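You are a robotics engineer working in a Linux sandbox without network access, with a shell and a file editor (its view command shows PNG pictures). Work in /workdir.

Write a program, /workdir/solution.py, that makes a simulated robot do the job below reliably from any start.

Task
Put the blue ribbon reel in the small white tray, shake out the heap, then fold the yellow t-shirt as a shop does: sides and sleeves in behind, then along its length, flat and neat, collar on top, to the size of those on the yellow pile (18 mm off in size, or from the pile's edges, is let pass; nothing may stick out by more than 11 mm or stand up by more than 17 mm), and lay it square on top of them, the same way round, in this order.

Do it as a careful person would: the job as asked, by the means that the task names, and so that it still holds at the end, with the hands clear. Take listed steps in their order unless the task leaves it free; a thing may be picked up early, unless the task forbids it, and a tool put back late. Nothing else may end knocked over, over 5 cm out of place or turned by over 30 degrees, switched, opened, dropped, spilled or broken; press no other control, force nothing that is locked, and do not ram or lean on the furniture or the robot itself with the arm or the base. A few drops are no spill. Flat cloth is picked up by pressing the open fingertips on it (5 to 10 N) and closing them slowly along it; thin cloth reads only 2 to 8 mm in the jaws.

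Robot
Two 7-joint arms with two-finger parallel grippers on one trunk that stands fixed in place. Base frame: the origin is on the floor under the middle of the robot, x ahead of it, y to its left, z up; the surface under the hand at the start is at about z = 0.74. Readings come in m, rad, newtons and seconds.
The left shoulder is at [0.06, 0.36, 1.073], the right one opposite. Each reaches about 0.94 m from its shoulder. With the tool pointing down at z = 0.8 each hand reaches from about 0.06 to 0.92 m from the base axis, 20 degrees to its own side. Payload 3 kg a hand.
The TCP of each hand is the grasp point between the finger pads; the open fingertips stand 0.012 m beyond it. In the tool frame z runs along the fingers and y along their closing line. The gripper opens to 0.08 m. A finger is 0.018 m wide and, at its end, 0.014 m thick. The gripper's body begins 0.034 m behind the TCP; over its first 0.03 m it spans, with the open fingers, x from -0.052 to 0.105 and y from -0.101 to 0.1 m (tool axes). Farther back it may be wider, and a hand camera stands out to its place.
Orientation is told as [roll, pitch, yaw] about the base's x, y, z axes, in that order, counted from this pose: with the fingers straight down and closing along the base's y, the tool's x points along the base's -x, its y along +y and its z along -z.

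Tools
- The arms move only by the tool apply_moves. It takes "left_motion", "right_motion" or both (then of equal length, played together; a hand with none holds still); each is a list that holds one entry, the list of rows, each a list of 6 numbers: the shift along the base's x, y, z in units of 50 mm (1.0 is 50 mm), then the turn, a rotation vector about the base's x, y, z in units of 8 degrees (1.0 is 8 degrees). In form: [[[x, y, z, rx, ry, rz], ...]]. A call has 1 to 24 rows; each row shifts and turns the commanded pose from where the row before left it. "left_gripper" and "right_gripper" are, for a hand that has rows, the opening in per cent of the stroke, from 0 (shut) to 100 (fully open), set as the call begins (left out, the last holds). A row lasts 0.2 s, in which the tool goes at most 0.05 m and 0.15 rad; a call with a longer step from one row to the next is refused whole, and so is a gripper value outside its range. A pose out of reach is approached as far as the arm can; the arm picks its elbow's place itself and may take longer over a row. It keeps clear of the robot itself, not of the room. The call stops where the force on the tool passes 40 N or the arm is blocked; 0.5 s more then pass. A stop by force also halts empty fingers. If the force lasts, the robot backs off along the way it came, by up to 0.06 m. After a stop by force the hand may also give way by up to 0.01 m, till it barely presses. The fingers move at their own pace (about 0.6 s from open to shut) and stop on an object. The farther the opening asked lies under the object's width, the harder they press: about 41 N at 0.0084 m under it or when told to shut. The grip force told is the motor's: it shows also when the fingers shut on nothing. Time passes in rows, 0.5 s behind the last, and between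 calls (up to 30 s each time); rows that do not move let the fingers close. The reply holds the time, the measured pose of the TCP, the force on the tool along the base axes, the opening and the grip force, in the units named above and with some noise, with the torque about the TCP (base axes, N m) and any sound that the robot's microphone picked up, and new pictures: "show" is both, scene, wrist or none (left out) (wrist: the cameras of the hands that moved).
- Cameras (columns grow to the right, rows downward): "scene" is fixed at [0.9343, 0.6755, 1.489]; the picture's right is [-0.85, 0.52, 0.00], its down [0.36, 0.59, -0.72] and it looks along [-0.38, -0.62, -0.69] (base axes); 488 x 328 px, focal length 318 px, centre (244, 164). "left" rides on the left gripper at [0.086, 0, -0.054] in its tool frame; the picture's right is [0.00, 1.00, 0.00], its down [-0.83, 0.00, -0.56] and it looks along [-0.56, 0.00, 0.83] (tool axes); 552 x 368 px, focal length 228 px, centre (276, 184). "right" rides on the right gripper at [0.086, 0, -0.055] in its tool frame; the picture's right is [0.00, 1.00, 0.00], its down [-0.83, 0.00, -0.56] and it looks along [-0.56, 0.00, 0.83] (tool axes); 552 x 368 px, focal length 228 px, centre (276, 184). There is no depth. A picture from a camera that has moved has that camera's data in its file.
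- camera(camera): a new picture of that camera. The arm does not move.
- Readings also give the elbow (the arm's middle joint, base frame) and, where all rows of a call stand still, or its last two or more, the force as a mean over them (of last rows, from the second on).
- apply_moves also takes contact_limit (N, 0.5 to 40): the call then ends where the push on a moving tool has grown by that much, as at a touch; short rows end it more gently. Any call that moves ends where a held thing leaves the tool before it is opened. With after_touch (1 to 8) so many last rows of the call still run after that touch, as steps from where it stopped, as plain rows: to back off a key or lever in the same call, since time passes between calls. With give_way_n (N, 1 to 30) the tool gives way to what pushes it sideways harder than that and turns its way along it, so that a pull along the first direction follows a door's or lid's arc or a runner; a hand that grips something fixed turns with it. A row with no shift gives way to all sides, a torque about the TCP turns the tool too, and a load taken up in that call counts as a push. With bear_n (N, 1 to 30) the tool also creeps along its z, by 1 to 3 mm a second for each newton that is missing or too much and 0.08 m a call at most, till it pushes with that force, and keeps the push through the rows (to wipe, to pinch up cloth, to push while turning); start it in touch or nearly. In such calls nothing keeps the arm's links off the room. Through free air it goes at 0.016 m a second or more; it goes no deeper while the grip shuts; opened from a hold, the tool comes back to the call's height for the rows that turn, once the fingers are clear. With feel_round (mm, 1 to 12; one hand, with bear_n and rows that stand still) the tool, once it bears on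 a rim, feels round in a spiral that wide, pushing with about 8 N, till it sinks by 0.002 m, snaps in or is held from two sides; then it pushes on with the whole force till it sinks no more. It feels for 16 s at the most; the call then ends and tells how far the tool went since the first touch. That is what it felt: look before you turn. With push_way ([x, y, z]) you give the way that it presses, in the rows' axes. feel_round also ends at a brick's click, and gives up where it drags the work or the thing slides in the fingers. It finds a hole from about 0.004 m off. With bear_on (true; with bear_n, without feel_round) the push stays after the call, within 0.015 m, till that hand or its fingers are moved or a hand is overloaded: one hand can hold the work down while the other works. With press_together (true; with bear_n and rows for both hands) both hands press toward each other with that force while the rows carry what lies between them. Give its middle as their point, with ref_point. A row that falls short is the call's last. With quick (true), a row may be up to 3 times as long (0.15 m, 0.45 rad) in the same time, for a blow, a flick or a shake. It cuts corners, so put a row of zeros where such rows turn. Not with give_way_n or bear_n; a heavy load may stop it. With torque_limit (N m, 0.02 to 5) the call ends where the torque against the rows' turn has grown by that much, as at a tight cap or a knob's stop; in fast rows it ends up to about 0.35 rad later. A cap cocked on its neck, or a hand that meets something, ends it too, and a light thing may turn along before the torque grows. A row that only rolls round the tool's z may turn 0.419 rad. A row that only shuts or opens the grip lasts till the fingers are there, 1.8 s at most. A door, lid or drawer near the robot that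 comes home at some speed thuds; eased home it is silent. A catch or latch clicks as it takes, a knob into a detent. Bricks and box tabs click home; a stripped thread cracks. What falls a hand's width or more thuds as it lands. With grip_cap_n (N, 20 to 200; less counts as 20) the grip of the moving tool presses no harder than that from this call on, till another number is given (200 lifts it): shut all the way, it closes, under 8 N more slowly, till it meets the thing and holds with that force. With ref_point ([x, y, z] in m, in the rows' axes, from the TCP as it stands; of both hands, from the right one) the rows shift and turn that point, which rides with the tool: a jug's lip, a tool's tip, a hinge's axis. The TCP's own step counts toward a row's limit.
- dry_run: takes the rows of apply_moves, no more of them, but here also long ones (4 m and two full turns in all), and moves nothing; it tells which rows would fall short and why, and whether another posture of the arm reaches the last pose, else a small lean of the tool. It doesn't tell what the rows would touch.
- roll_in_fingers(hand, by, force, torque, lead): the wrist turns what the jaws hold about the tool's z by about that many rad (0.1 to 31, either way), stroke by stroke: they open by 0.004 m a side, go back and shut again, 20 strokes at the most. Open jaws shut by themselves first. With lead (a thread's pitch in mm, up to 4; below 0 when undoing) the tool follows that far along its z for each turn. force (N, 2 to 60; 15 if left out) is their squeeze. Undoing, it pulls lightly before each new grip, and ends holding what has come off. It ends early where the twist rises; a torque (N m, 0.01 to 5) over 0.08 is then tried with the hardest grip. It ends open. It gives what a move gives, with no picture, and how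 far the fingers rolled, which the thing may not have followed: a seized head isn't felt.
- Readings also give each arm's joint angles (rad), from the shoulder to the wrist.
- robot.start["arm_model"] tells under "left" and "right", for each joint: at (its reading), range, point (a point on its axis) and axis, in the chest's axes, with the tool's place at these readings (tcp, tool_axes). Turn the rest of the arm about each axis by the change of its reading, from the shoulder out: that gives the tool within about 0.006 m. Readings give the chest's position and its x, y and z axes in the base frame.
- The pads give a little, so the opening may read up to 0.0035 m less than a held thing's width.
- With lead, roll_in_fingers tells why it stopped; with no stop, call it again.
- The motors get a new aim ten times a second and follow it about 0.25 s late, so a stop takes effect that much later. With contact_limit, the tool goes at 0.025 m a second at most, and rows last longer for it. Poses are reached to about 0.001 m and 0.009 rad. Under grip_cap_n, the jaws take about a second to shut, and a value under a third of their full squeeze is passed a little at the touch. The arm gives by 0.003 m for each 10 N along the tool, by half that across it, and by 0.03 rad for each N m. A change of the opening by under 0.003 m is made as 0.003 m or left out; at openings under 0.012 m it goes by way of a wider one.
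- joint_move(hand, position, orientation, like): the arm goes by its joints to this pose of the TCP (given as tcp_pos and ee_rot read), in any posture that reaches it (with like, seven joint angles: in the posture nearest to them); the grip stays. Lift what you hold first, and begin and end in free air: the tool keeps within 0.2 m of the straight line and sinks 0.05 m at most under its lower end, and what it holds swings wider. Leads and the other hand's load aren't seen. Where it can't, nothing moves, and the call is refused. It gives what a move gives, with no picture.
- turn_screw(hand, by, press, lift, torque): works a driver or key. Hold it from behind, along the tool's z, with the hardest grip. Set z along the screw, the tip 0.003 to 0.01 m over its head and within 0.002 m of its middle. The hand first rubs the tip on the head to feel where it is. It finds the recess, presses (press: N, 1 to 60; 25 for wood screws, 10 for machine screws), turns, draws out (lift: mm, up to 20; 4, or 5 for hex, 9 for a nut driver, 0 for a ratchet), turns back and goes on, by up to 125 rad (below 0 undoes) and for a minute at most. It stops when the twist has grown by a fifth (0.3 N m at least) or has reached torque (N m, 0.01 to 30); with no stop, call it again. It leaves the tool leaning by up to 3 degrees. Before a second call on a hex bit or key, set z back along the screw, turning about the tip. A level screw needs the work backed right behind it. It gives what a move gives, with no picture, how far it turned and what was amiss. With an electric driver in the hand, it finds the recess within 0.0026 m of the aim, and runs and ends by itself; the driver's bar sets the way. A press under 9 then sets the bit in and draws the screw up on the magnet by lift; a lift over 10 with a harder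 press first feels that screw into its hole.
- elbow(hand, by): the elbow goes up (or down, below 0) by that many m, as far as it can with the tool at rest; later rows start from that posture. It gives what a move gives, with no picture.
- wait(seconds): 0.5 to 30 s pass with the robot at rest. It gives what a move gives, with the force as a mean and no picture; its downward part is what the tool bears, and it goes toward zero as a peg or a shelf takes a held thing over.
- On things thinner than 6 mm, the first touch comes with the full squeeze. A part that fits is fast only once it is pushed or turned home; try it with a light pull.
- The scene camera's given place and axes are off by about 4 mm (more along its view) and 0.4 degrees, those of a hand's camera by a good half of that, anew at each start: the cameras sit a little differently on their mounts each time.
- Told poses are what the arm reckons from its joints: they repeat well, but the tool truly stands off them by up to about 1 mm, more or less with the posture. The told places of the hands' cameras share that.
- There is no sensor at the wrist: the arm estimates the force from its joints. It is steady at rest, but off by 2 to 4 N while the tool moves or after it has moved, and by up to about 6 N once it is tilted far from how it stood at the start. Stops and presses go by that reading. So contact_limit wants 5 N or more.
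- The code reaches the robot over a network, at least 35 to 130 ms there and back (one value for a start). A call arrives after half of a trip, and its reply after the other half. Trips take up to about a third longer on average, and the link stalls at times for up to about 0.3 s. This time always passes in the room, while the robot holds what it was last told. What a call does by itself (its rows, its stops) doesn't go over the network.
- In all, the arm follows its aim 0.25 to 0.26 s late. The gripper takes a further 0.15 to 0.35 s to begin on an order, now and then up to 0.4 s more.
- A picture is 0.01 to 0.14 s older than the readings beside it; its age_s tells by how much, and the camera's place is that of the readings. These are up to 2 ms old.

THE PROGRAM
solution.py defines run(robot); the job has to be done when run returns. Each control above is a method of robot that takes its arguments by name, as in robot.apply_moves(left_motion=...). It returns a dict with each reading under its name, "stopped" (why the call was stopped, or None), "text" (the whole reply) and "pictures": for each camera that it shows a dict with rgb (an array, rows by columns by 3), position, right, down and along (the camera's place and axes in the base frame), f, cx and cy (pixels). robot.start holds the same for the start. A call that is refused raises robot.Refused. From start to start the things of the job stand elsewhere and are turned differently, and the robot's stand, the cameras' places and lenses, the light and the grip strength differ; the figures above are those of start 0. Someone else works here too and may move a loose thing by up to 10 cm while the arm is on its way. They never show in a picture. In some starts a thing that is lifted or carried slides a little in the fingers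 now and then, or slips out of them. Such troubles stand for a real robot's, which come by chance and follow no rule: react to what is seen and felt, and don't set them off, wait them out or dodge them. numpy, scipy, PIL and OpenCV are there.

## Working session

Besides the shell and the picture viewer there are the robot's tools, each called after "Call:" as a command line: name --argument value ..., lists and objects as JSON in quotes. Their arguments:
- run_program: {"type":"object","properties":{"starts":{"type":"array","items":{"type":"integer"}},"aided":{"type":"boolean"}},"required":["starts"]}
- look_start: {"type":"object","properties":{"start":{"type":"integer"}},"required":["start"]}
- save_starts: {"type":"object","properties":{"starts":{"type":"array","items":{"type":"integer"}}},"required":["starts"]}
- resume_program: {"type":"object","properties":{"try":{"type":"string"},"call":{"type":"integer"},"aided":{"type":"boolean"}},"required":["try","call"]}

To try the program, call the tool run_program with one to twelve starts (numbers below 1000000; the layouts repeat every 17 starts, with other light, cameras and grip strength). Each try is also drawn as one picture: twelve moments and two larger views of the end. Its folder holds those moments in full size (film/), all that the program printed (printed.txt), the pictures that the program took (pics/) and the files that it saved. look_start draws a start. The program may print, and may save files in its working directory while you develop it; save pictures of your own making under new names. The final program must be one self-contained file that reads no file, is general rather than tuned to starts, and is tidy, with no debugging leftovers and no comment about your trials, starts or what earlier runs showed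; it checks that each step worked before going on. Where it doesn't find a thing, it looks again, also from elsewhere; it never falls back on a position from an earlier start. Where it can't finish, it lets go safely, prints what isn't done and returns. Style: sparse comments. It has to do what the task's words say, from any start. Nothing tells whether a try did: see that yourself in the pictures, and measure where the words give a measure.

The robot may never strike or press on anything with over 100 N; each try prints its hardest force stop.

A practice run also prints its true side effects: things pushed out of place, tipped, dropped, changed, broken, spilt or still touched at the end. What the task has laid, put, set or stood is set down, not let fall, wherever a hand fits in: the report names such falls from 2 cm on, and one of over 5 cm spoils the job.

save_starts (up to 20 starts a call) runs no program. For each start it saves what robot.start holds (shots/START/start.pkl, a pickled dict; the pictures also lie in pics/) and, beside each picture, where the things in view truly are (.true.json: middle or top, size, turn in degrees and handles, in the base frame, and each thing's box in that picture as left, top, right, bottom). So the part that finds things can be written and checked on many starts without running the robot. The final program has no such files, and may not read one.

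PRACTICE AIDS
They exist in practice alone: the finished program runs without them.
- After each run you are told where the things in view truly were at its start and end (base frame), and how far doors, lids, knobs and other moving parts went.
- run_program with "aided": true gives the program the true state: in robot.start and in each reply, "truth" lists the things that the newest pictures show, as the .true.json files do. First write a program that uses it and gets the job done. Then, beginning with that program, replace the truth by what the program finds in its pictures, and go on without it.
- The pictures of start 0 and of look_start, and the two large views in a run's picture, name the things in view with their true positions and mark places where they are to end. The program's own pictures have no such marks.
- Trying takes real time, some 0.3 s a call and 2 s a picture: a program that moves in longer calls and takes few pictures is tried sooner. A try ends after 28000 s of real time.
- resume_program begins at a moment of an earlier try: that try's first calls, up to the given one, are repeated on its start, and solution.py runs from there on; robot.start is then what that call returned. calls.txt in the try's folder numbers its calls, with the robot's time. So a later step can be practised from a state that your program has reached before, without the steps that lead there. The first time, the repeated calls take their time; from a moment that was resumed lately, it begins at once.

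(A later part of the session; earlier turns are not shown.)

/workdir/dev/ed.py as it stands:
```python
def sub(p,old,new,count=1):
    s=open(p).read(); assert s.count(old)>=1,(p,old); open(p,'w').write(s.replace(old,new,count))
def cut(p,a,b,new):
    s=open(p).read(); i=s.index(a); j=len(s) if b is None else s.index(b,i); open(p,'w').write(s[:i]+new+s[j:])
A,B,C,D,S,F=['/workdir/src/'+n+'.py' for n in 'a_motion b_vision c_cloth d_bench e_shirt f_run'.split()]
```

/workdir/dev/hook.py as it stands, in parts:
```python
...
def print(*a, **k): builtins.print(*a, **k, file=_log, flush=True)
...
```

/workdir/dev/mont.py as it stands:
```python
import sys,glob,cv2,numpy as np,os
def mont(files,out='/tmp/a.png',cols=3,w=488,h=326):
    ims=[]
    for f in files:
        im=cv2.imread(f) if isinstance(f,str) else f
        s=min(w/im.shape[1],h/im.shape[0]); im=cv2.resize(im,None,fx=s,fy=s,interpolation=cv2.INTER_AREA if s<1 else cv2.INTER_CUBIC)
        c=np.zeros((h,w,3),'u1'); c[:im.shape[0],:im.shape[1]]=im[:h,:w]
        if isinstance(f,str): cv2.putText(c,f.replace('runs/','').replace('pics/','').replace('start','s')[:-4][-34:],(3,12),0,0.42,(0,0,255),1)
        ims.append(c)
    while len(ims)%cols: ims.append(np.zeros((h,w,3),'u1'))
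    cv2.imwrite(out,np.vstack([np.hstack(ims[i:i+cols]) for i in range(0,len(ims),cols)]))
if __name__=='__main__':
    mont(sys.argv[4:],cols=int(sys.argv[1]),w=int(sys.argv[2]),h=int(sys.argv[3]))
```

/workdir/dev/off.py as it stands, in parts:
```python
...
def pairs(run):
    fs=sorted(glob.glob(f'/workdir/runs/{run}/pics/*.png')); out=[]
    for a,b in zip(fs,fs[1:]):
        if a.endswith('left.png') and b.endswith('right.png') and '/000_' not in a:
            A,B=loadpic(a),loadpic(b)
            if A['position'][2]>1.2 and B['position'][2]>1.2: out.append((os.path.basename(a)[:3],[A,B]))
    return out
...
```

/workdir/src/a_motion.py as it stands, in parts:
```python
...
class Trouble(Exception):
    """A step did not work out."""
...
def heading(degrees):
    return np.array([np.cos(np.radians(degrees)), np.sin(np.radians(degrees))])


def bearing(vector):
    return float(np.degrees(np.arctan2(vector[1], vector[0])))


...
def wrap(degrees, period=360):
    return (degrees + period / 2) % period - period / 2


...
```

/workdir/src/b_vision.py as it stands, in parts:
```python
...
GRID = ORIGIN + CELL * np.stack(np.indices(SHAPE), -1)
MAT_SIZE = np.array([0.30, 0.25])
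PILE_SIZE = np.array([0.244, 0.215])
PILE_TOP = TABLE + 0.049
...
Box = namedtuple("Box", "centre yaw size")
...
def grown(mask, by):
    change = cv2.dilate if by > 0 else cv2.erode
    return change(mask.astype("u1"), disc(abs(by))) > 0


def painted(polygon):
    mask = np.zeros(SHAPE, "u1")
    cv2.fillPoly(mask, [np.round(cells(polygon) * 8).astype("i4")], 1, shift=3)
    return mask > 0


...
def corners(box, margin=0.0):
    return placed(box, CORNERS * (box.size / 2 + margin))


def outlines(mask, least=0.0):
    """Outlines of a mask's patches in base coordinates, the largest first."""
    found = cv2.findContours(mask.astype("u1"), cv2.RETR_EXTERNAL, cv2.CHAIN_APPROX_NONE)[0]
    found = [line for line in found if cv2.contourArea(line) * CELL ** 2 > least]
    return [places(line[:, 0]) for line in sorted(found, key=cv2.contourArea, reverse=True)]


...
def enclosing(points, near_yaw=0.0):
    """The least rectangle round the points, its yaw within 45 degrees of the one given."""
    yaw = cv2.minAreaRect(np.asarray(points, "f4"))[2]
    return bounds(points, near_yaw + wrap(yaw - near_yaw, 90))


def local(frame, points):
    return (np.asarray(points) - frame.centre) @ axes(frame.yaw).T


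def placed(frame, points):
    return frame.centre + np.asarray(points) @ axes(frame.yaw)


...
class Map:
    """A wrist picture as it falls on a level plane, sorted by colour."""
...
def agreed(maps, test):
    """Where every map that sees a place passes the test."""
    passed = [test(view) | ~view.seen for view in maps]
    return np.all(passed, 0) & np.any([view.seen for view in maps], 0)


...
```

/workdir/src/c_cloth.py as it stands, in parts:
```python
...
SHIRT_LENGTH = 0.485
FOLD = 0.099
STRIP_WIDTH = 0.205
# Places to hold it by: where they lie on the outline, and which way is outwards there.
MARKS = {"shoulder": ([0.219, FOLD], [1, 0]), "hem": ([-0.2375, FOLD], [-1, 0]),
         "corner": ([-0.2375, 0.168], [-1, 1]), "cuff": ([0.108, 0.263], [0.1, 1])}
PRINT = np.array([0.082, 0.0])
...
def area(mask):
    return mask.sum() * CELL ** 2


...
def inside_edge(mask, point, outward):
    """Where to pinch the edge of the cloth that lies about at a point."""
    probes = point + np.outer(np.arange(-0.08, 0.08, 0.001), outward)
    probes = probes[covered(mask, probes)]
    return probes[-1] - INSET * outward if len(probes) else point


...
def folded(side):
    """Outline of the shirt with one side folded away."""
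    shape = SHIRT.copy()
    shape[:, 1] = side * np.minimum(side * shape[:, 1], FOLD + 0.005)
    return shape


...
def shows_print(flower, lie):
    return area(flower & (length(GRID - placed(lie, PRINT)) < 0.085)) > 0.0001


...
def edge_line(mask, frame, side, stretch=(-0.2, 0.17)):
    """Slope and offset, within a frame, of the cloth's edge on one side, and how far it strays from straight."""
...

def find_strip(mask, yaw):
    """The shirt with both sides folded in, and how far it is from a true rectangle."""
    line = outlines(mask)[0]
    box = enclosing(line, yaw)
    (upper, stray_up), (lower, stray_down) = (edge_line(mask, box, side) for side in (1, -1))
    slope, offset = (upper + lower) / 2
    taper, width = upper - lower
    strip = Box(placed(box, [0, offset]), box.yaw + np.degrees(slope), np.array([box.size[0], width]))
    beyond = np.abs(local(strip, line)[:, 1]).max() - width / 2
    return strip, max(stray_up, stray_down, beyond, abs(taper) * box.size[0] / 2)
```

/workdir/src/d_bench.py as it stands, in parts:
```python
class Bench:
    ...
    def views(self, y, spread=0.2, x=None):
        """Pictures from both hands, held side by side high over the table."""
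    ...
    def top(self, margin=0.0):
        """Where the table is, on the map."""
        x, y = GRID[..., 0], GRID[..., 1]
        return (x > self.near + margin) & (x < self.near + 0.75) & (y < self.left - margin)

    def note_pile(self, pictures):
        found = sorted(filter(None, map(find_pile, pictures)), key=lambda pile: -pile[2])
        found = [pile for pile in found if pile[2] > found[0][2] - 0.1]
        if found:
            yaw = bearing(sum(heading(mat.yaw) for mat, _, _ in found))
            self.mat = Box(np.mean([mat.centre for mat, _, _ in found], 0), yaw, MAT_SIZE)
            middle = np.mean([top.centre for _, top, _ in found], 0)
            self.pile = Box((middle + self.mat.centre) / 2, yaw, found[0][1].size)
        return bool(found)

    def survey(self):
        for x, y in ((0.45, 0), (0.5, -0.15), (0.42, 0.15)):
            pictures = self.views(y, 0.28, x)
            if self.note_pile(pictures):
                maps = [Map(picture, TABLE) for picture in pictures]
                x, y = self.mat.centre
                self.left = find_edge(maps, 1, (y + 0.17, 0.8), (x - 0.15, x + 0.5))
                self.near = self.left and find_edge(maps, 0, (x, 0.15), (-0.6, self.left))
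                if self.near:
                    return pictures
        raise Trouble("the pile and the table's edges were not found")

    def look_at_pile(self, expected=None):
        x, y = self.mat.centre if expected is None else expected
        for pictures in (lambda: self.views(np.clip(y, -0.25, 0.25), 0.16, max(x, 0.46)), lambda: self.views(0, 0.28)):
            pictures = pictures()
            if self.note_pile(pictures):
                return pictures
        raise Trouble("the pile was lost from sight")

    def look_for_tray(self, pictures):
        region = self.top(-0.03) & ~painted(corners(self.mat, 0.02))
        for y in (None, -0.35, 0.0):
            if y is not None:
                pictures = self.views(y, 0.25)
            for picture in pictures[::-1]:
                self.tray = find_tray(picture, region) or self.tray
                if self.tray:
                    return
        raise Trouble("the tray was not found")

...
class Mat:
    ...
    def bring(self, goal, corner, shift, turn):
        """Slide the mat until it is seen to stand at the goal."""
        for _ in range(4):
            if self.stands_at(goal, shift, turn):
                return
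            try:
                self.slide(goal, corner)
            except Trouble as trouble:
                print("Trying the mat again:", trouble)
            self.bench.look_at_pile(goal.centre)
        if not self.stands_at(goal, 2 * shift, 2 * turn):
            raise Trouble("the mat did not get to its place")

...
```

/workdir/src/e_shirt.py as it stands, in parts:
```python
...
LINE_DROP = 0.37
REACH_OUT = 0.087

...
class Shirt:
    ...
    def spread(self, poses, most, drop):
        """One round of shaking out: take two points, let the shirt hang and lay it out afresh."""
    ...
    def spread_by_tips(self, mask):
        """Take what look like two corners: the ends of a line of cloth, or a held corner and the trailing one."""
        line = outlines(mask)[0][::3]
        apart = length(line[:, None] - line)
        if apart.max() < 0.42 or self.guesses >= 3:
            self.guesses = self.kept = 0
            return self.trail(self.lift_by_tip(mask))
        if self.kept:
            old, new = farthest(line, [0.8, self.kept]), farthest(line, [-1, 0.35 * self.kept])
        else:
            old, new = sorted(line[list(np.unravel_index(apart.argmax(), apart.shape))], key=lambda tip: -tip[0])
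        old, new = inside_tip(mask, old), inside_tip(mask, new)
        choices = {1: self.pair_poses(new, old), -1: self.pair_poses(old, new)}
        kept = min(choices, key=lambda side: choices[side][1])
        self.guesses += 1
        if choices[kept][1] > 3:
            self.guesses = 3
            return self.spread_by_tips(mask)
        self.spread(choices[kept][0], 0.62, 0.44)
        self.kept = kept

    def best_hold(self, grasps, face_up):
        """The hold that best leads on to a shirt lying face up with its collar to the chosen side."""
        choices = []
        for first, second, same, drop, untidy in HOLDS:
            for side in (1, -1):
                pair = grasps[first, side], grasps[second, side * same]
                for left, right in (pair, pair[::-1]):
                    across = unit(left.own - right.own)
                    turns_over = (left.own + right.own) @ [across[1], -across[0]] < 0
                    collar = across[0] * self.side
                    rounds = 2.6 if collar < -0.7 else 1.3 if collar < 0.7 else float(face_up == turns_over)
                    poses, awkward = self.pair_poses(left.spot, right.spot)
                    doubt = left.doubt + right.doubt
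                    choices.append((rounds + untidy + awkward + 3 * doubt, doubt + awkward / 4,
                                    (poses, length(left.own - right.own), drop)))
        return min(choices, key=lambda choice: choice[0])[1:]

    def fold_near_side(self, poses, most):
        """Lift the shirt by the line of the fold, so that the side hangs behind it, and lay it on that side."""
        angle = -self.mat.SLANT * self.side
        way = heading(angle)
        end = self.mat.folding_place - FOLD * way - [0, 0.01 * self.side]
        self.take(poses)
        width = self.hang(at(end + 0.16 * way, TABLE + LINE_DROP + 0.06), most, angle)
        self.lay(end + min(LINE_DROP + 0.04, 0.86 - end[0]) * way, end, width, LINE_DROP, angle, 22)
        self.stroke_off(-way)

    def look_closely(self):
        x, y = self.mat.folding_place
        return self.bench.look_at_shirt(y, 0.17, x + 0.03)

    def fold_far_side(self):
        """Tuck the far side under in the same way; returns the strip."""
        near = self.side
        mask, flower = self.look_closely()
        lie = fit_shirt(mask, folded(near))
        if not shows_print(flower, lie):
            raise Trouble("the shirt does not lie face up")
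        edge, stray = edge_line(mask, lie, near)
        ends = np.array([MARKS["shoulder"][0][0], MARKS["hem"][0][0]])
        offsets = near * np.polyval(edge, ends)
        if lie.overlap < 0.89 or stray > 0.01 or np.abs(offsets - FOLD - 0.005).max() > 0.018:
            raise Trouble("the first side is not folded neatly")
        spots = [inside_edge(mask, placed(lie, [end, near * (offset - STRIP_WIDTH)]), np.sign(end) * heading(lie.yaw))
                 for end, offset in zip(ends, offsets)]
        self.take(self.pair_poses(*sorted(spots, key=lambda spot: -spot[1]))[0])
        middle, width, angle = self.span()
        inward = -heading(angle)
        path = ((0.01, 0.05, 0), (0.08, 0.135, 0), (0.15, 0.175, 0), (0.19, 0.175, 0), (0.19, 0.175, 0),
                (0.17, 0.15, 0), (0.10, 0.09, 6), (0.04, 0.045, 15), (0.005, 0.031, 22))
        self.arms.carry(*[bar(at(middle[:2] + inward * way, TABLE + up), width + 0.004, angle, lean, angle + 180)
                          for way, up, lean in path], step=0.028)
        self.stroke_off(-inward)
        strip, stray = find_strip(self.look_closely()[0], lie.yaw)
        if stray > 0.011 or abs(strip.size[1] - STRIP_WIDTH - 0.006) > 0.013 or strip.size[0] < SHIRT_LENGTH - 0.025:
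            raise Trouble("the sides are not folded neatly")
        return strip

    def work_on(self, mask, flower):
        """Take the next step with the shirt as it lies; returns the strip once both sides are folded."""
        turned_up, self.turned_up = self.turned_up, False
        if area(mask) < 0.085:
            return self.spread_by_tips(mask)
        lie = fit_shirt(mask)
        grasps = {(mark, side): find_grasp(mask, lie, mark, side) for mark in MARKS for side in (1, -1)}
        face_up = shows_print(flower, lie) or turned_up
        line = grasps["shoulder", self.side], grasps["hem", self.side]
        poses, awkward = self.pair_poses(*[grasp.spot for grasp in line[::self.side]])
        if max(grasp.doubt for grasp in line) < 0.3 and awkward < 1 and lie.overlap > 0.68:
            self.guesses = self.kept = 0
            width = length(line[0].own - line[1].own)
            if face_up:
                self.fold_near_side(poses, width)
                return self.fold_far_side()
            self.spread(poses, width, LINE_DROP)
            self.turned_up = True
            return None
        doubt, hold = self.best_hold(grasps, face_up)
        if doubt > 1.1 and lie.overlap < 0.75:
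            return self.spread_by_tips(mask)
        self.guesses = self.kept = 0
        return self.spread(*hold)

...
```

```bash
cd /workdir && grep -v '^  #' runs/035_start1/log.txt | cut -c1-220 | head -120; python3 - <<'E'
import json,glob
for f in sorted(glob.glob('/workdir/shots/*/pics/*scene*.true.json'))[:17]:
    t=json.load(open(f)); t=t if isinstance(t,list) else t.get('things',t)
    print(f.split('/')[3], [(x['name'][:9], x.get('centre') or x.get('middle') or x.get('top'), x.get('turn', x.get('yaw'))) for x in t if any(k in x['name'] for k in ('reel','tray','mat'))])
E
```

```text
> survey real 1
TRUE  yellow t-shirt {'own_corners': [[0.869, 0.394, 0.741], [0.816, 0.349, 0.741], [0.704, 0.387, 0.742], [0.785, 0.412, 0.741]], 'neck': [0.793, 0.394, 0.817], 'lies_open': 0.17, 'top_z': 0.843, 'centre': [0.808, 0.372
= pile True Box([0.582, 0.031],14.5,[0.3, 0.25]) Box([0.577, 0.03],14.5,[0.233, 0.209]) near/left None None
= seen_in [0.514, 0.012, 0.789]
= seen_in [0.514, 0.014, 0.789]
> pick [0.514, 0.012, 0.789] 0 real 5
= seen_in [0.512, 0.016, 0.789]
= seen_in [0.512, 0.016, 0.789]
> put 0 real 11
TRUE  yellow t-shirt {'own_corners': [[0.869, 0.394, 0.741], [0.816, 0.349, 0.741], [0.704, 0.387, 0.742], [0.785, 0.412, 0.741]], 'neck': [0.793, 0.394, 0.817], 'lies_open': 0.17, 'top_z': 0.843, 'centre': [0.808, 0.372
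= pile True Box([0.582, 0.031],14.3,[0.3, 0.25]) Box([0.578, 0.029],14.3,[0.231, 0.204]) near/left 0.35 0.48
> make_room mask(0.040) real 30
> bring Box([0.475, -0.33],83.0,[0.3, 0.25]) [1, 1] 0.020 6 real 30
> slide Box([0.475, -0.33],83.0,[0.3, 0.25]) [1, 1] real 30
> look_at_pile [0.475, -0.33] real 55
TRUE  yellow t-shirt {'own_corners': [[0.869, 0.394, 0.741], [0.816, 0.349, 0.741], [0.704, 0.387, 0.742], [0.785, 0.412, 0.741]], 'neck': [0.793, 0.394, 0.817], 'lies_open': 0.17, 'top_z': 0.843, 'centre': [0.808, 0.372
= pile True Box([0.477, -0.324],84.1,[0.3, 0.25]) Box([0.475, -0.325],84.1,[0.229, 0.206]) near/left 0.35 0.48
TRUE  yellow t-shirt {'own_corners': [[0.869, 0.394, 0.741], [0.816, 0.349, 0.741], [0.704, 0.387, 0.742], [0.785, 0.412, 0.741]], 'neck': [0.793, 0.394, 0.817], 'lies_open': 0.17, 'top_z': 0.843, 'centre': [0.808, 0.372
= pile True Box([0.475, -0.32],84.0,[0.3, 0.25]) Box([0.474, -0.319],84.0,[0.241, 0.208]) near/left 0.35 0.48
> work_on mask(0.041) mask(0.000) real 70
> spread_by_tips mask(0.041) real 70
> lift_by_tip mask(0.041) real 70
> trail left real 190
TRUE  yellow t-shirt {'own_corners': [[0.445, 0.056, 0.742], [0.61, 0.141, 0.742], [0.731, 0.385, 0.751], [0.537, -0.047, 0.745]], 'neck': [0.66, 0.17, 0.742], 'lies_open': 0.37, 'top_z': 0.789, 'centre': [0.624, 0.168, 
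= pile True Box([0.475, -0.32],84.0,[0.3, 0.25]) Box([0.474, -0.318],84.0,[0.24, 0.207]) near/left 0.35 0.48
> work_on mask(0.066) mask(0.000) real 281
> spread_by_tips mask(0.066) real 281
> spread {left:([0.756, 0.379, 0.752],R),right:([0.534, -0.024, 0.752],R)} 0.620 0.440 real 281
TRUE  yellow t-shirt {'own_corners': [[0.507, 0.008, 0.742], [0.566, 0.341, 0.742], [0.837, 0.378, 0.75], [0.841, -0.134, 0.741]], 'neck': [0.759, 0.129, 0.742], 'lies_open': 0.71, 'top_z': 0.766, 'centre': [0.751, 0.144
= pile True Box([0.475, -0.32],83.9,[0.3, 0.25]) Box([0.474, -0.319],83.9,[0.24, 0.208]) near/left 0.35 0.48
> work_on mask(0.132) mask(0.000) real 545
= fit_shirt Lie([0.764, 0.145],-8.3,m0.58,ov0.721)
= best_hold (0.126,({left:([0.579, 0.327, 0.752],R),right:([0.528, 0.022, 0.752],R)},0.311,0.460))
> spread {left:([0.579, 0.327, 0.752],R),right:([0.528, 0.022, 0.752],R)} 0.311 0.460 real 545
TRUE  yellow t-shirt {'own_corners': [[0.823, -0.02, 0.757], [0.83, 0.313, 0.753], [0.523, 0.393, 0.741], [0.481, -0.024, 0.76]], 'neck': [0.407, 0.146, 0.742], 'lies_open': 0.85, 'top_z': 0.77, 'centre': [0.62, 0.156, 0
= pile True Box([0.475, -0.32],84.0,[0.3, 0.25]) Box([0.474, -0.319],84.0,[0.241, 0.208]) near/left 0.35 0.48
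> work_on mask(0.159) mask(0.004) real 734
= fit_shirt Lie([0.638, 0.154],-178.1,m0.67,ov0.905)
= best_hold (0.144,({left:([0.436, 0.05, 0.752],R),right:([0.833, 0.008, 0.752],R)},0.429,0.390))
> spread {left:([0.436, 0.05, 0.752],R),right:([0.833, 0.008, 0.752],R)} 0.429 0.390 real 734
TRUE  yellow t-shirt {'own_corners': [[0.779, -0.056, 0.777], [0.54, -0.051, 0.742], [0.431, 0.325, 0.746], [0.654, 0.249, 0.748]], 'neck': [0.71, 0.388, 0.742], 'lies_open': 0.75, 'top_z': 0.777, 'centre': [0.663, 0.174
= pile True Box([0.475, -0.321],84.0,[0.3, 0.25]) Box([0.474, -0.319],84.0,[0.241, 0.209]) near/left 0.35 0.48
> work_on mask(0.139) mask(0.000) real 989
= fit_shirt Lie([0.68, 0.183],87.0,m0.47,ov0.784)
> spread {left:([0.609, 0.371, 0.752],R),right:([0.572, -0.018, 0.752],R)} 0.420 0.370 real 989
TRUE  yellow t-shirt {'own_corners': [[0.517, -0.091, 0.747], [0.712, -0.08, 0.753], [0.616, 0.284, 0.749], [0.424, 0.268, 0.741]], 'neck': [0.688, 0.377, 0.742], 'lies_open': 0.72, 'top_z': 0.769, 'centre': [0.65, 0.163
= pile True Box([0.475, -0.32],84.1,[0.3, 0.25]) Box([0.474, -0.318],84.1,[0.241, 0.207]) near/left 0.35 0.48
> work_on mask(0.135) mask(0.000) real 1203
= fit_shirt Lie([0.685, 0.145],89.9,m0.58,ov0.753)
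> fold_near_side {left:([0.583, 0.346, 0.752],R),right:([0.584, -0.079, 0.752],R)} 0.420 real 1204
> fold_far_side real 1371
TRUE  yellow t-shirt {'own_corners': [[0.45, -0.089, 0.742], [0.649, -0.108, 0.753], [0.8, 0.244, 0.752], [0.578, 0.274, 0.749]], 'neck': [0.551, 0.37, 0.742], 'lies_open': 0.75, 'top_z': 0.767, 'centre': [0.556, 0.156, 
= pile True Box([0.475, -0.321],83.9,[0.3, 0.25]) Box([0.474, -0.319],83.9,[0.243, 0.208]) near/left 0.35 0.48
= fit_shirt Lie([0.529, 0.143],84.3,m0.92,ov0.946)
= edge_line ([0.003, 0.102],0.011)
Shaking the shirt out again: the first side is not folded neatly
> let_go real 1379
TRUE  yellow t-shirt {'own_corners': [[0.45, -0.089, 0.742], [0.649, -0.108, 0.753], [0.8, 0.244, 0.752], [0.578, 0.274, 0.749]], 'neck': [0.551, 0.37, 0.742], 'lies_open': 0.75, 'top_z': 0.767, 'centre': [0.556, 0.156, 
= pile True Box([0.476, -0.32],84.0,[0.3, 0.25]) Box([0.474, -0.319],84.0,[0.241, 0.208]) near/left 0.35 0.48
> work_on mask(0.138) mask(0.004) real 1386
= fit_shirt Lie([0.528, 0.143],84.1,m0.57,ov0.756)
= best_hold (0.013,({left:([0.651, 0.34, 0.752],R),right:([0.599, -0.087, 0.752],R)},0.420,0.370))
> spread {left:([0.651, 0.34, 0.752],R),right:([0.599, -0.087, 0.752],R)} 0.420 0.370 real 1387
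TRUE  yellow t-shirt {'own_corners': [[0.497, -0.083, 0.743], [0.736, -0.079, 0.742], [0.624, 0.305, 0.741], [0.398, 0.291, 0.743]], 'neck': [0.667, 0.387, 0.742], 'lies_open': 0.77, 'top_z': 0.765, 'centre': [0.635, 0.1
= pile True Box([0.475, -0.321],84.0,[0.3, 0.25]) Box([0.474, -0.319],84.0,[0.241, 0.208]) near/left 0.35 0.48
> work_on mask(0.141) mask(0.004) real 1571
= fit_shirt Lie([0.664, 0.154],90.1,m0.59,ov0.776)
> fold_near_side {left:([0.565, 0.361, 0.752],R),right:([0.564, -0.073, 0.752],R)} 0.420 real 1572
> fold_far_side real 1747
TRUE  yellow t-shirt {'own_corners': [[0.449, -0.088, 0.749], [0.649, -0.111, 0.751], [0.803, 0.247, 0.748], [0.573, 0.281, 0.749]], 'neck': [0.55, 0.374, 0.742], 'lies_open': 0.77, 'top_z': 0.763, 'centre': [0.554, 0.15
= pile True Box([0.476, -0.321],84.1,[0.3, 0.25]) Box([0.474, -0.319],84.1,[0.243, 0.208]) near/left 0.35 0.48
= fit_shirt Lie([0.527, 0.144],83.0,m0.91,ov0.951)
= edge_line ([-0.001, 0.104],0.005)
TRUE  yellow t-shirt {'own_corners': [[0.456, -0.088, 0.751], [0.558, -0.101, 0.742], [0.507, 0.295, 0.746], [0.585, 0.283, 0.741]], 'neck': [0.56, 0.373, 0.742], 'lies_open': 0.55, 'top_z': 0.763, 'centre': [0.531, 0.15
= pile True Box([0.476, -0.321],84.1,[0.3, 0.25]) Box([0.474, -0.318],84.1,[0.242, 0.208]) near/left 0.35 0.48
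= edge_line ([0.004, 0.103],0.005)
= edge_line ([-0.009, -0.102],0.004)
= find_strip (Box([0.53, 0.14],82.9,[0.492, 0.205]),0.006)
> fold_onto_pile Box([0.53, 0.14],82.9,[0.492, 0.205]) real 1872
> bring Box([0.478, -0.278],82.9,[0.3, 0.25]) [1, 1] 0.012 3 real 1872
> slide Box([0.478, -0.278],82.9,[0.3, 0.25]) [1, 1] real 1872
> look_at_pile [0.478, -0.278] real 1884
TRUE  yellow t-shirt {'own_corners': [[0.456, -0.088, 0.751], [0.558, -0.101, 0.742], [0.507, 0.295, 0.746], [0.585, 0.283, 0.741]], 'neck': [0.56, 0.373, 0.742], 'lies_open': 0.55, 'top_z': 0.763, 'centre': [0.531, 0.15
= pile True Box([0.477, -0.283],83.8,[0.3, 0.25]) Box([0.476, -0.285],83.8,[0.238, 0.209]) near/left 0.35 0.48
= across ({left:([0.441, 0.151, 0.752],R),right:([0.622, 0.128, 0.752],R)},0.553)
= across ({left:([0.443, 0.15, 0.752],R),right:([0.624, 0.123, 0.772],R)},2.031)
= across ({left:([0.444, 0.156, 0.79],R),right:([0.624, 0.129, 0.788],R)},2.114)
= across ({left:([0.448, 0.201, 0.86],R),right:([0.628, 0.174, 0.859],R)},2.147)
= across ({left:([0.453, 0.251, 0.91],R),right:([0.632, 0.223, 0.909],R)},2.262)
= across ({left:([0.444, 0.181, 0.915],R),right:([0.624, 0.154, 0.914],R)},2.022)
= across ({left:([0.427, 0.061, 0.9],R),right:([0.609, 0.036, 0.899],R)},2.072)
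= across ({left:([0.414, -0.028, 0.868],R),right:([0.596, -0.052, 0.867],R)},2.017)
= across ({left:([0.399, -0.148, 0.862],R),right:([0.581, -0.17, 0.861],R)},2.126)
= across ({left:([0.38, -0.325, 0.852],R),right:([0.562, -0.346, 0.852],R)},2.277)
= across ({left:([0.373, -0.383, 0.832],R),right:([0.555, -0.405, 0.832],R)},2.275)
> look_at_pile real 2188
TRUE  yellow t-shirt {'own_corners': [[0.422, -0.18, 0.795], [0.552, -0.2, 0.799], [0.45, -0.245, 0.799], [0.481, -0.246, 0.795]], 'neck': [0.477, -0.182, 0.795], 'lies_open': 0.3, 'top_z': 0.827, 'centre': [0.468, -0.29
= pile True Box([0.481, -0.283],83.5,[0.3, 0.25]) Box([0.474, -0.287],83.5,[0.252, 0.253]) near/left 0.35 0.48
> bring Box([0.582, 0.031],14.3,[0.3, 0.25]) [1, 1] 0.018 8 real 2195
> slide Box([0.582, 0.031],14.3,[0.3, 0.25]) [1, 1] real 2195
> look_at_pile [0.582, 0.031] real 2290
TRUE  yellow t-shirt {'own_corners': [[0.654, 0.118, 0.795], [0.683, -0.011, 0.799], [0.604, 0.068, 0.799], [0.615, 0.038, 0.795]], 'neck': [0.672, 0.066, 0.795], 'lies_open': 0.31, 'top_z': 0.826, 'centre': [0.561, 0.03
= pile True Box([0.58, 0.03],15.6,[0.3, 0.25]) Box([0.573, 0.033],15.6,[0.254, 0.261]) near/left 0.35 0.48
0 [('blue ribb', [0.455, 0.069, 0.8], -93.0), ('small whi', [0.671, -0.472, 0.744], -53.0), ('grey pile', [0.525, 0.065, 0.744], -93.0), ('small whi', [0.671, -0.472, 0.75], -53.0)]
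1 [('blue ribb', [0.514, 0.015, 0.8], -76.0), ('small whi', [0.73, -0.496, 0.744], -74.0), ('grey pile', [0.582, 0.033, 0.744], -76.0)]
10 [('blue ribb', [0.557, 0.052, 0.8], -113.0), ('small whi', [0.715, -0.567, 0.744], -56.0), ('grey pile', [0.621, 0.025, 0.744], -113.0)]
11 [('blue ribb', [0.542, 0.105, 0.8], -100.0), ('small whi', [0.741, -0.538, 0.744], -85.0), ('grey pile', [0.611, 0.093, 0.744], -100.0)]
12 [('blue ribb', [0.543, 0.075, 0.8], -71.0), ('small whi', [0.768, -0.56, 0.744], -106.0), ('grey pile', [0.61, 0.097, 0.744], -71.0)]
13 [('blue ribb', [0.48, 0.21, 0.8], -98.0), ('small whi', [0.681, -0.468, 0.744], -75.0), ('grey pile', [0.55, 0.201, 0.744], -98.0)]
14 [('blue ribb', [0.478, 0.109, 0.8], -105.0), ('small whi', [0.676, -0.526, 0.744], -86.0), ('grey pile', [0.546, 0.091, 0.744], -105.0)]
15 [('blue ribb', [0.511, -0.152, 0.8], -91.0), ('small whi', [0.725, -0.792, 0.744], -70.0), ('grey pile', [0.581, -0.152, 0.744], -91.0)]
16 [('blue ribb', [0.537, -0.034, 0.8], -64.0), ('small whi', [0.728, -0.524, 0.744], -120.0), ('grey pile', [0.599, -0.003, 0.744], -64.0)]
2 [('blue ribb', [0.41, 0.139, 0.8], -88.0), ('small whi', [0.651, -0.435, 0.744], -114.0), ('grey pile', [0.48, 0.142, 0.744], -88.0)]
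3 [('blue ribb', [0.402, -0.228, 0.8], -72.0), ('small whi', [0.639, -0.71, 0.744], -63.0), ('grey pile', [0.468, -0.206, 0.744], -72.0), ('small whi', [0.639, -0.71, 0.75], -63.0)]
4 [('blue ribb', [0.458, 0.072, 0.8], -78.0), ('small whi', [0.685, -0.465, 0.744], -69.0), ('grey pile', [0.526, 0.087, 0.744], -78.0)]
5 [('blue ribb', [0.486, 0.138, 0.8], -97.0), ('small whi', [0.685, -0.526, 0.744], -61.0), ('grey pile', [0.556, 0.129, 0.744], -97.0)]
6 [('blue ribb', [0.467, 0.222, 0.8], -90.0), ('small whi', [0.715, -0.345, 0.744], -95.0), ('small whi', [0.715, -0.345, 0.75], -95.0), ('grey pile', [0.537, 0.222, 0.744], -90.0)]
7 [('blue ribb', [0.514, 0.095, 0.8], -100.0), ('small whi', [0.758, -0.529, 0.744], -93.0), ('grey pile', [0.583, 0.083, 0.744], -100.0)]
8 [('blue ribb', [0.399, 0.192, 0.8], -99.0), ('small whi', [0.64, -0.453, 0.744], -75.0), ('grey pile', [0.469, 0.182, 0.744], -99.0)]
9 [('blue ribb', [0.393, 0.111, 0.8], -94.0), ('small whi', [0.628, -0.473, 0.744], -113.0), ('grey pile', [0.463, 0.105, 0.744], -94.0), ('small whi', [0.628, -0.473, 0.75], -113.0)]
```

```bash
cd /workdir && python3 - <<'E'
import json,glob
for f in sorted(glob.glob('/workdir/shots/*/pics/*scene*.true.json'))[:3]:
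    t=json.load(open(f)); t=t if isinstance(t,list) else t.get('things',t)
    for x in t: print({k:v for k,v in x.items() if k!='box'})
    print()
E
cat dev/util.py | head -30; ls runs/035_start1/pics | tail -12
```

```text
{'name': 'blue ribbon reel', 'centre': [0.455, 0.069, 0.8], 'size': [0.05, 0.05, 0.022], 'yaw': -93.0, 'tilt': 0, 'foot_top_z': [0.789, 0.811]}
{'name': 'small white tray', 'top': [0.671, -0.472, 0.744], 'size': [0.11, 0.11], 'yaw': -53.0}
{'name': 'yellow t-shirt', 'centre': [0.749, 0.419, 0.775], 'corners': [[0.626, 0.41, 0.745], [0.712, 0.307, 0.743], [0.836, 0.456, 0.8], [0.756, 0.516, 0.772]], 'top_z': 0.843, 'own_corners': [[0.81, 0.44, 0.741], [0.756, 0.396, 0.741], [0.645, 0.437, 0.742], [0.727, 0.46, 0.741]], 'lies_open': 0.17, 'neck': [0.734, 0.441, 0.817]}
{'name': 'folded yellow t-shirt', 'centre': [0.521, 0.065, 0.779], 'size': [0.215, 0.244, 0.021], 'yaw': -93.0, 'tilt': 0, 'foot_top_z': [0.769, 0.789]}
{'name': 'folded yellow t-shirt', 'centre': [0.527, 0.064, 0.758], 'size': [0.215, 0.244, 0.021], 'yaw': -94.0, 'tilt': 0, 'foot_top_z': [0.746, 0.77]}
{'name': 'grey pile mat', 'centre': [0.525, 0.065, 0.744], 'size': [0.25, 0.3, 0.008], 'yaw': -93.0, 'tilt': 0, 'foot_top_z': [0.74, 0.748]}
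{'name': 'small white tray', 'centre': [0.671, -0.472, 0.75], 'size': [0.12, 0.12, 0.02], 'yaw': -53.0, 'tilt': 0, 'foot_top_z': [0.74, 0.76]}

{'name': 'blue ribbon reel', 'centre': [0.514, 0.015, 0.8], 'size': [0.05, 0.05, 0.022], 'yaw': -76.0, 'tilt': 0, 'foot_top_z': [0.789, 0.811]}
{'name': 'small white tray', 'top': [0.73, -0.496, 0.744], 'size': [0.11, 0.11], 'yaw': -74.0}
{'name': 'yellow t-shirt', 'centre': [0.808, 0.372, 0.775], 'corners': [[0.686, 0.36, 0.745], [0.774, 0.258, 0.743], [0.895, 0.411, 0.8], [0.813, 0.469, 0.772]], 'top_z': 0.843, 'own_corners': [[0.869, 0.394, 0.741], [0.816, 0.349, 0.741], [0.704, 0.387, 0.742], [0.785, 0.412, 0.741]], 'lies_open': 0.17, 'neck': [0.793, 0.394, 0.817]}
{'name': 'folded yellow t-shirt', 'centre': [0.578, 0.032, 0.779], 'size': [0.215, 0.244, 0.021], 'yaw': -75.0, 'tilt': 0, 'foot_top_z': [0.769, 0.789]}
{'name': 'folded yellow t-shirt', 'centre': [0.586, 0.041, 0.758], 'size': [0.215, 0.244, 0.021], 'yaw': -76.0, 'tilt': 0, 'foot_top_z': [0.746, 0.77]}
{'name': 'grey pile mat', 'centre': [0.582, 0.033, 0.744], 'size': [0.25, 0.3, 0.008], 'yaw': -76.0, 'tilt': 0, 'foot_top_z': [0.74, 0.748]}

{'name': 'blue ribbon reel', 'centre': [0.557, 0.052, 0.8], 'size': [0.05, 0.05, 0.022], 'yaw': -113.0, 'tilt': 0, 'foot_top_z': [0.789, 0.811]}
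{'name': 'small white tray', 'top': [0.715, -0.567, 0.744], 'size': [0.11, 0.11], 'yaw': -56.0}
{'name': 'yellow t-shirt', 'centre': [0.794, 0.329, 0.775], 'corners': [[0.673, 0.31, 0.745], [0.767, 0.214, 0.743], [0.879, 0.373, 0.799], [0.793, 0.426, 0.772]], 'top_z': 0.843, 'own_corners': [[0.854, 0.355, 0.741], [0.804, 0.307, 0.741], [0.69, 0.338, 0.742], [0.769, 0.368, 0.741]], 'lies_open': 0.17, 'neck': [0.778, 0.35, 0.817]}
{'name': 'folded yellow t-shirt', 'centre': [0.618, 0.026, 0.779], 'size': [0.215, 0.244, 0.021], 'yaw': -112.0, 'tilt': 0, 'foot_top_z': [0.769, 0.789]}
{'name': 'folded yellow t-shirt', 'centre': [0.624, 0.027, 0.758], 'size': [0.215, 0.244, 0.021], 'yaw': -114.0, 'tilt': 0, 'foot_top_z': [0.746, 0.77]}
{'name': 'grey pile mat', 'centre': [0.621, 0.025, 0.744], 'size': [0.25, 0.3, 0.008], 'yaw': -113.0, 'tilt': 0, 'foot_top_z': [0.74, 0.748]}

import numpy as np, cv2, pickle, json
def project(p, P):
    P=np.asarray(P,float); d=P-np.asarray(p['position'])
    z=d@np.asarray(p['along'])
    return np.stack([p['cx']+p['f']*(d@np.asarray(p['right']))/z, p['cy']+p['f']*(d@np.asarray(p['down']))/z],-1), z
def ortho(p,z=0.74,x=(0.2,1.2),y=(-1.1,0.8),res=0.002):
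    xs=np.arange(x[1],x[0],-res); ys=np.arange(y[1],y[0],-res)
    X,Y=np.meshgrid(xs,ys,indexing='ij')
    uv,d=project(p,np.stack([X,Y,np.full_like(X,z)],-1))
    uv[d<0.01]=-100
    return cv2.remap(p['rgb'],(uv[...,0]-.5).astype('f4'),(uv[...,1]-.5).astype('f4'),cv2.INTER_LINEAR)
def grid(im,x,y,res,step=0.1):
    im=im.copy()
    for v in np.arange(np.ceil(x[0]/step)*step,x[1],step):
        r=int((x[1]-v)/res); cv2.line(im,(0,r),(12,r),(255,0,0),1); cv2.putText(im,'%.1f'%v,(14,r+4),0,0.4,(255,0,0))
        for w in np.arange(np.ceil(y[0]/step)*step,y[1],step):
            cv2.circle(im,(int((y[1]-w)/res),r),1,(255,0,0),-1)
    for v in np.arange(np.ceil(y[0]/step)*step,y[1],step):
        c=int((y[1]-v)/res); cv2.putText(im,'%.1f'%v,(c-12,12),0,0.4,(255,0,0))
    return im
def loadpic(path):
    p=json.load(open(path.replace('.png','.json')))
    p={k:np.array(v) if isinstance(v,list) else v for k,v in p.items()}
    p['rgb']=cv2.imread(path)[...,::-1].copy()
    return p
def save(path,im): cv2.imwrite(path,im[...,::-1] if im.ndim==3 else im)
219_left.json
219_left.png
220_right.json
220_right.png
242_left.json
242_left.png
243_right.json
243_right.png
251_left.json
251_left.png
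252_right.json
252_right.png
```

```bash
cd /workdir && cp -r src /tmp/src_bak_039 && python3 - <<'E'
exec(open('/workdir/dev/ed.py').read())
# --- cloth: tapered folds
sub(C,'''FOLD = 0.099
STRIP_WIDTH = 0.205
# Places to hold it by: where they lie on the outline, and which way is outwards there.
MARKS = {"shoulder": ([0.219, FOLD], [1, 0]), "hem": ([-0.2375, FOLD], [-1, 0]),
''','''# The side folds at hem and shoulder. They taper, as the shoulders spread on their way onto the pile.
ENDS = np.array([-0.2375, 0.222])
FOLDS = np.array([0.101, 0.092])
WIDTHS = 2 * (FOLDS + 0.004)
# Places to hold it by: where they lie on the outline, and which way is outwards there.
MARKS = {"hem": ([ENDS[0], FOLDS[0]], [-1, 0]), "shoulder": ([ENDS[1], FOLDS[1]], [1, 0]),
''')
sub(C,"np.minimum(side * shape[:, 1], FOLD + 0.005)","np.minimum(side * shape[:, 1], np.interp(shape[:, 0], ENDS, WIDTHS / 2))")
cut(C,'def find_strip',None,'''def find_strip(mask, yaw):
    """The shirt with both sides folded in, provided that it is straight and of the right size."""
    line = outlines(mask)[0]
    box = enclosing(line, yaw)
    (upper, stray_up), (lower, stray_down) = (edge_line(mask, box, side) for side in (1, -1))
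    slope, offset = (upper + lower) / 2
    strip = Box(placed(box, [0, offset]), box.yaw + np.degrees(slope), np.array([box.size[0], (upper - lower)[1]]))
    beyond = np.abs(local(strip, line)[:, 1]).max() - WIDTHS.max() / 2
    misfit = np.abs(np.polyval(upper - lower, ENDS) - WIDTHS).max()
    if max(stray_up, stray_down, beyond) > 0.012 or misfit > 0.015 or strip.size[0] < SHIRT_LENGTH - 0.025:
        raise Trouble("the sides are not folded neatly")
    return strip


def packet_errors(pictures, pile):
    """By how much the folded shirt overhangs the pile, exceeds its size and has its print out of place."""
    maps = [Map(picture, PILE_TOP + 0.014) for picture in pictures]
    around = painted(corners(pile, 0.06))
    cloth = agreed(maps, lambda view: view.yellow | view.pink) & around
    flower = agreed(maps, lambda view: view.pink) & around
    if area(flower) < 0.002:
        raise Trouble("the shirt does not lie face up on the pile")
    points = local(pile, outlines(grown(grown(cloth, -0.002), 0.002))[0])
    return ((np.abs(points) - PILE_SIZE / 2).max(), (np.ptp(points, axis=0) - PILE_SIZE).max(),
            np.abs(local(pile, GRID[flower].mean(0)) - PRINT + [PILE_SIZE[0] / 2, 0]).max())
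''')
sub(S,"REACH_OUT = 0.087","REACH_OUT = 0.085")
sub(S,"end = self.mat.folding_place - FOLD * way","end = self.mat.folding_place - FOLDS.mean() * way")
sub(S,'''        ends = np.array([MARKS["shoulder"][0][0], MARKS["hem"][0][0]])
        offsets = near * np.polyval(edge, ends)
        if lie.overlap < 0.89 or stray > 0.01 or np.abs(offsets - FOLD - 0.005).max() > 0.018:
            raise Trouble("the first side is not folded neatly")
        spots = [inside_edge(mask, placed(lie, [end, near * (offset - STRIP_WIDTH)]), np.sign(end) * heading(lie.yaw))
                 for end, offset in zip(ends, offsets)]
''','''        offsets = near * np.polyval(edge, ENDS)
        if lie.overlap < 0.89 or stray > 0.012 or np.abs(offsets - WIDTHS / 2).max() > 0.018:
            raise Trouble("the first side is not folded neatly")
        spots = [inside_edge(mask, placed(lie, [end, near * fold]), np.sign(end) * heading(lie.yaw))
                 for end, fold in zip(ENDS, offsets - WIDTHS)]
''')
cut(S,'        strip, stray = find_strip(self.look_closely()[0], lie.yaw)','    def work_on','''        return find_strip(self.look_closely()[0], lie.yaw)

''')
sub(S,'face_up = shows_print(flower, lie) or turned_up','face_up = shows_print(flower, lie) or (turned_up and lie.overlap < 0.86)')
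sub(S,'''                    choices.append((rounds + untidy + awkward + 3 * doubt, doubt + awkward / 4,
                                    (poses''','''                    choices.append((rounds + untidy + awkward + 3 * doubt, doubt + awkward / 4, face_up != turns_over,
                                    (poses''')
sub(S,'''        doubt, hold = self.best_hold(grasps, face_up)
''','''        doubt, ends_face_up, hold = self.best_hold(grasps, face_up)
''')
sub(S,'''        self.guesses = self.kept = 0
        return self.spread(*hold)
''','''        self.guesses = self.kept = 0
        self.spread(*hold)
        self.turned_up = ends_face_up
        return None
''')
E
cat > /tmp/t1.py <<'E'
exec(open('/workdir/dev/off.py').read())
pile=Box(np.array([0.476,-0.285]),83.8,PILE_SIZE)
for run,k in (('035_start1',-2),('036_start1',-1),('037_start1',-1),('038_start1',-1),('039_start1',-1)):
    ps=pairs(run)[k][1]
    print(run,np.round(np.array(packet_errors(ps,pile))*1000,1))
    maps = [Map(picture, PILE_TOP + 0.014) for picture in ps]
    around = painted(corners(pile, 0.06))
    cloth = agreed(maps, lambda view: view.yellow | view.pink) & around
    flower = agreed(maps, lambda view: view.pink) & around
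    P=local(pile, outlines(grown(grown(cloth, -0.002), 0.002))[0]); print(P.min(0),P.max(0),area(flower),local(pile, GRID[flower].mean(0)))
ps=pairs('035_start1')[-3][1]; print('bare',np.round(np.array(packet_errors(ps,pile))*1000,1))
E
python3 /tmp/t1.py
```

```text
035_start1 [24.  29.2  6.8]
[-0.13234945 -0.11271015] [0.10887751 0.1314633 ] 0.0038399999999999997 [-0.04458656  0.00679735]
036_start1 [31.2 31.5 35.3]
[-0.15322384 -0.11374584] [0.098288  0.1328036] 0.003724 [-0.07525965  0.00783621]
037_start1 [15.3 18.1  5.8]
[-0.12474518 -0.11024554] [0.11946702 0.12281778] 0.0038079999999999998 [-0.03419558  0.00560016]
038_start1 [15.1 18.3  5. ]
[-0.12715991 -0.11067754] [0.11968302 0.12260178] 0.003848 [-0.03590954  0.00501391]
039_start1 [15.5 17.3  6. ]
[-0.12707685 -0.10929292] [0.11613841 0.12298947] 0.003948 [-0.0340209  0.0034075]
bare [ -4.8 -17.    8.5]
```

```bash
cd /workdir && python3 - <<'E'
exec(open('/workdir/dev/ed.py').read())
# --- bench
cut(D,'    def note_pile','    def survey','''    def note_pile(self, pictures):
        found = sorted(filter(None, map(find_pile, pictures)), key=lambda pile: -pile[2])
        found = [pile for pile in found if pile[2] > found[0][2] - 0.1]
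        if found:
            before = found[0][0].yaw if self.near is None else self.mat.yaw
            yaw = before + np.mean([wrap(mat.yaw - before, 180) for mat, _, _ in found])
            self.mat = Box(np.mean([mat.centre for mat, _, _ in found], 0), yaw, MAT_SIZE)
            middle = np.mean([top.centre for _, top, _ in found], 0)
            self.pile = Box((middle + self.mat.centre) / 2, yaw, PILE_SIZE)
        return bool(found)

''')
cut(D,'    def look_at_pile','    def look_for_tray','''    def look_at_pile(self):
        x, y = self.mat.centre
        for place in ((np.clip(y, -0.25, 0.25), 0.16, max(x, 0.46)), (0, 0.28)):
            pictures = self.views(*place)
            if self.note_pile(pictures):
                return pictures
        raise Trouble("the pile was lost from sight")

''')
sub(D,'''            self.bench.look_at_pile(goal.centre)
''','''            self.bench.mat = goal._replace(yaw=bearing(heading(self.bench.mat.yaw) + heading(goal.yaw)))
            self.bench.look_at_pile()
''')
E
grep -n "pile.size\|\.pile" src/*.py
```

```text
src/d_bench.py:8:        self.near = self.left = self.mat = self.pile = self.tray = self.eyes = None
src/d_bench.py:44:            self.pile = Box((middle + self.mat.centre) / 2, yaw, PILE_SIZE)
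src/d_bench.py:82:            eye, top = picture["position"], corners(self.pile, 0.016)
src/d_bench.py:109:                       0.11 - distance_to(self.pile, points), 0.04 - distance_to(self.tray, points),
src/d_bench.py:121:        on_pile = painted(corners(self.bench.pile, 0.005))
src/e_shirt.py:318:        pile = self.bench.pile
```

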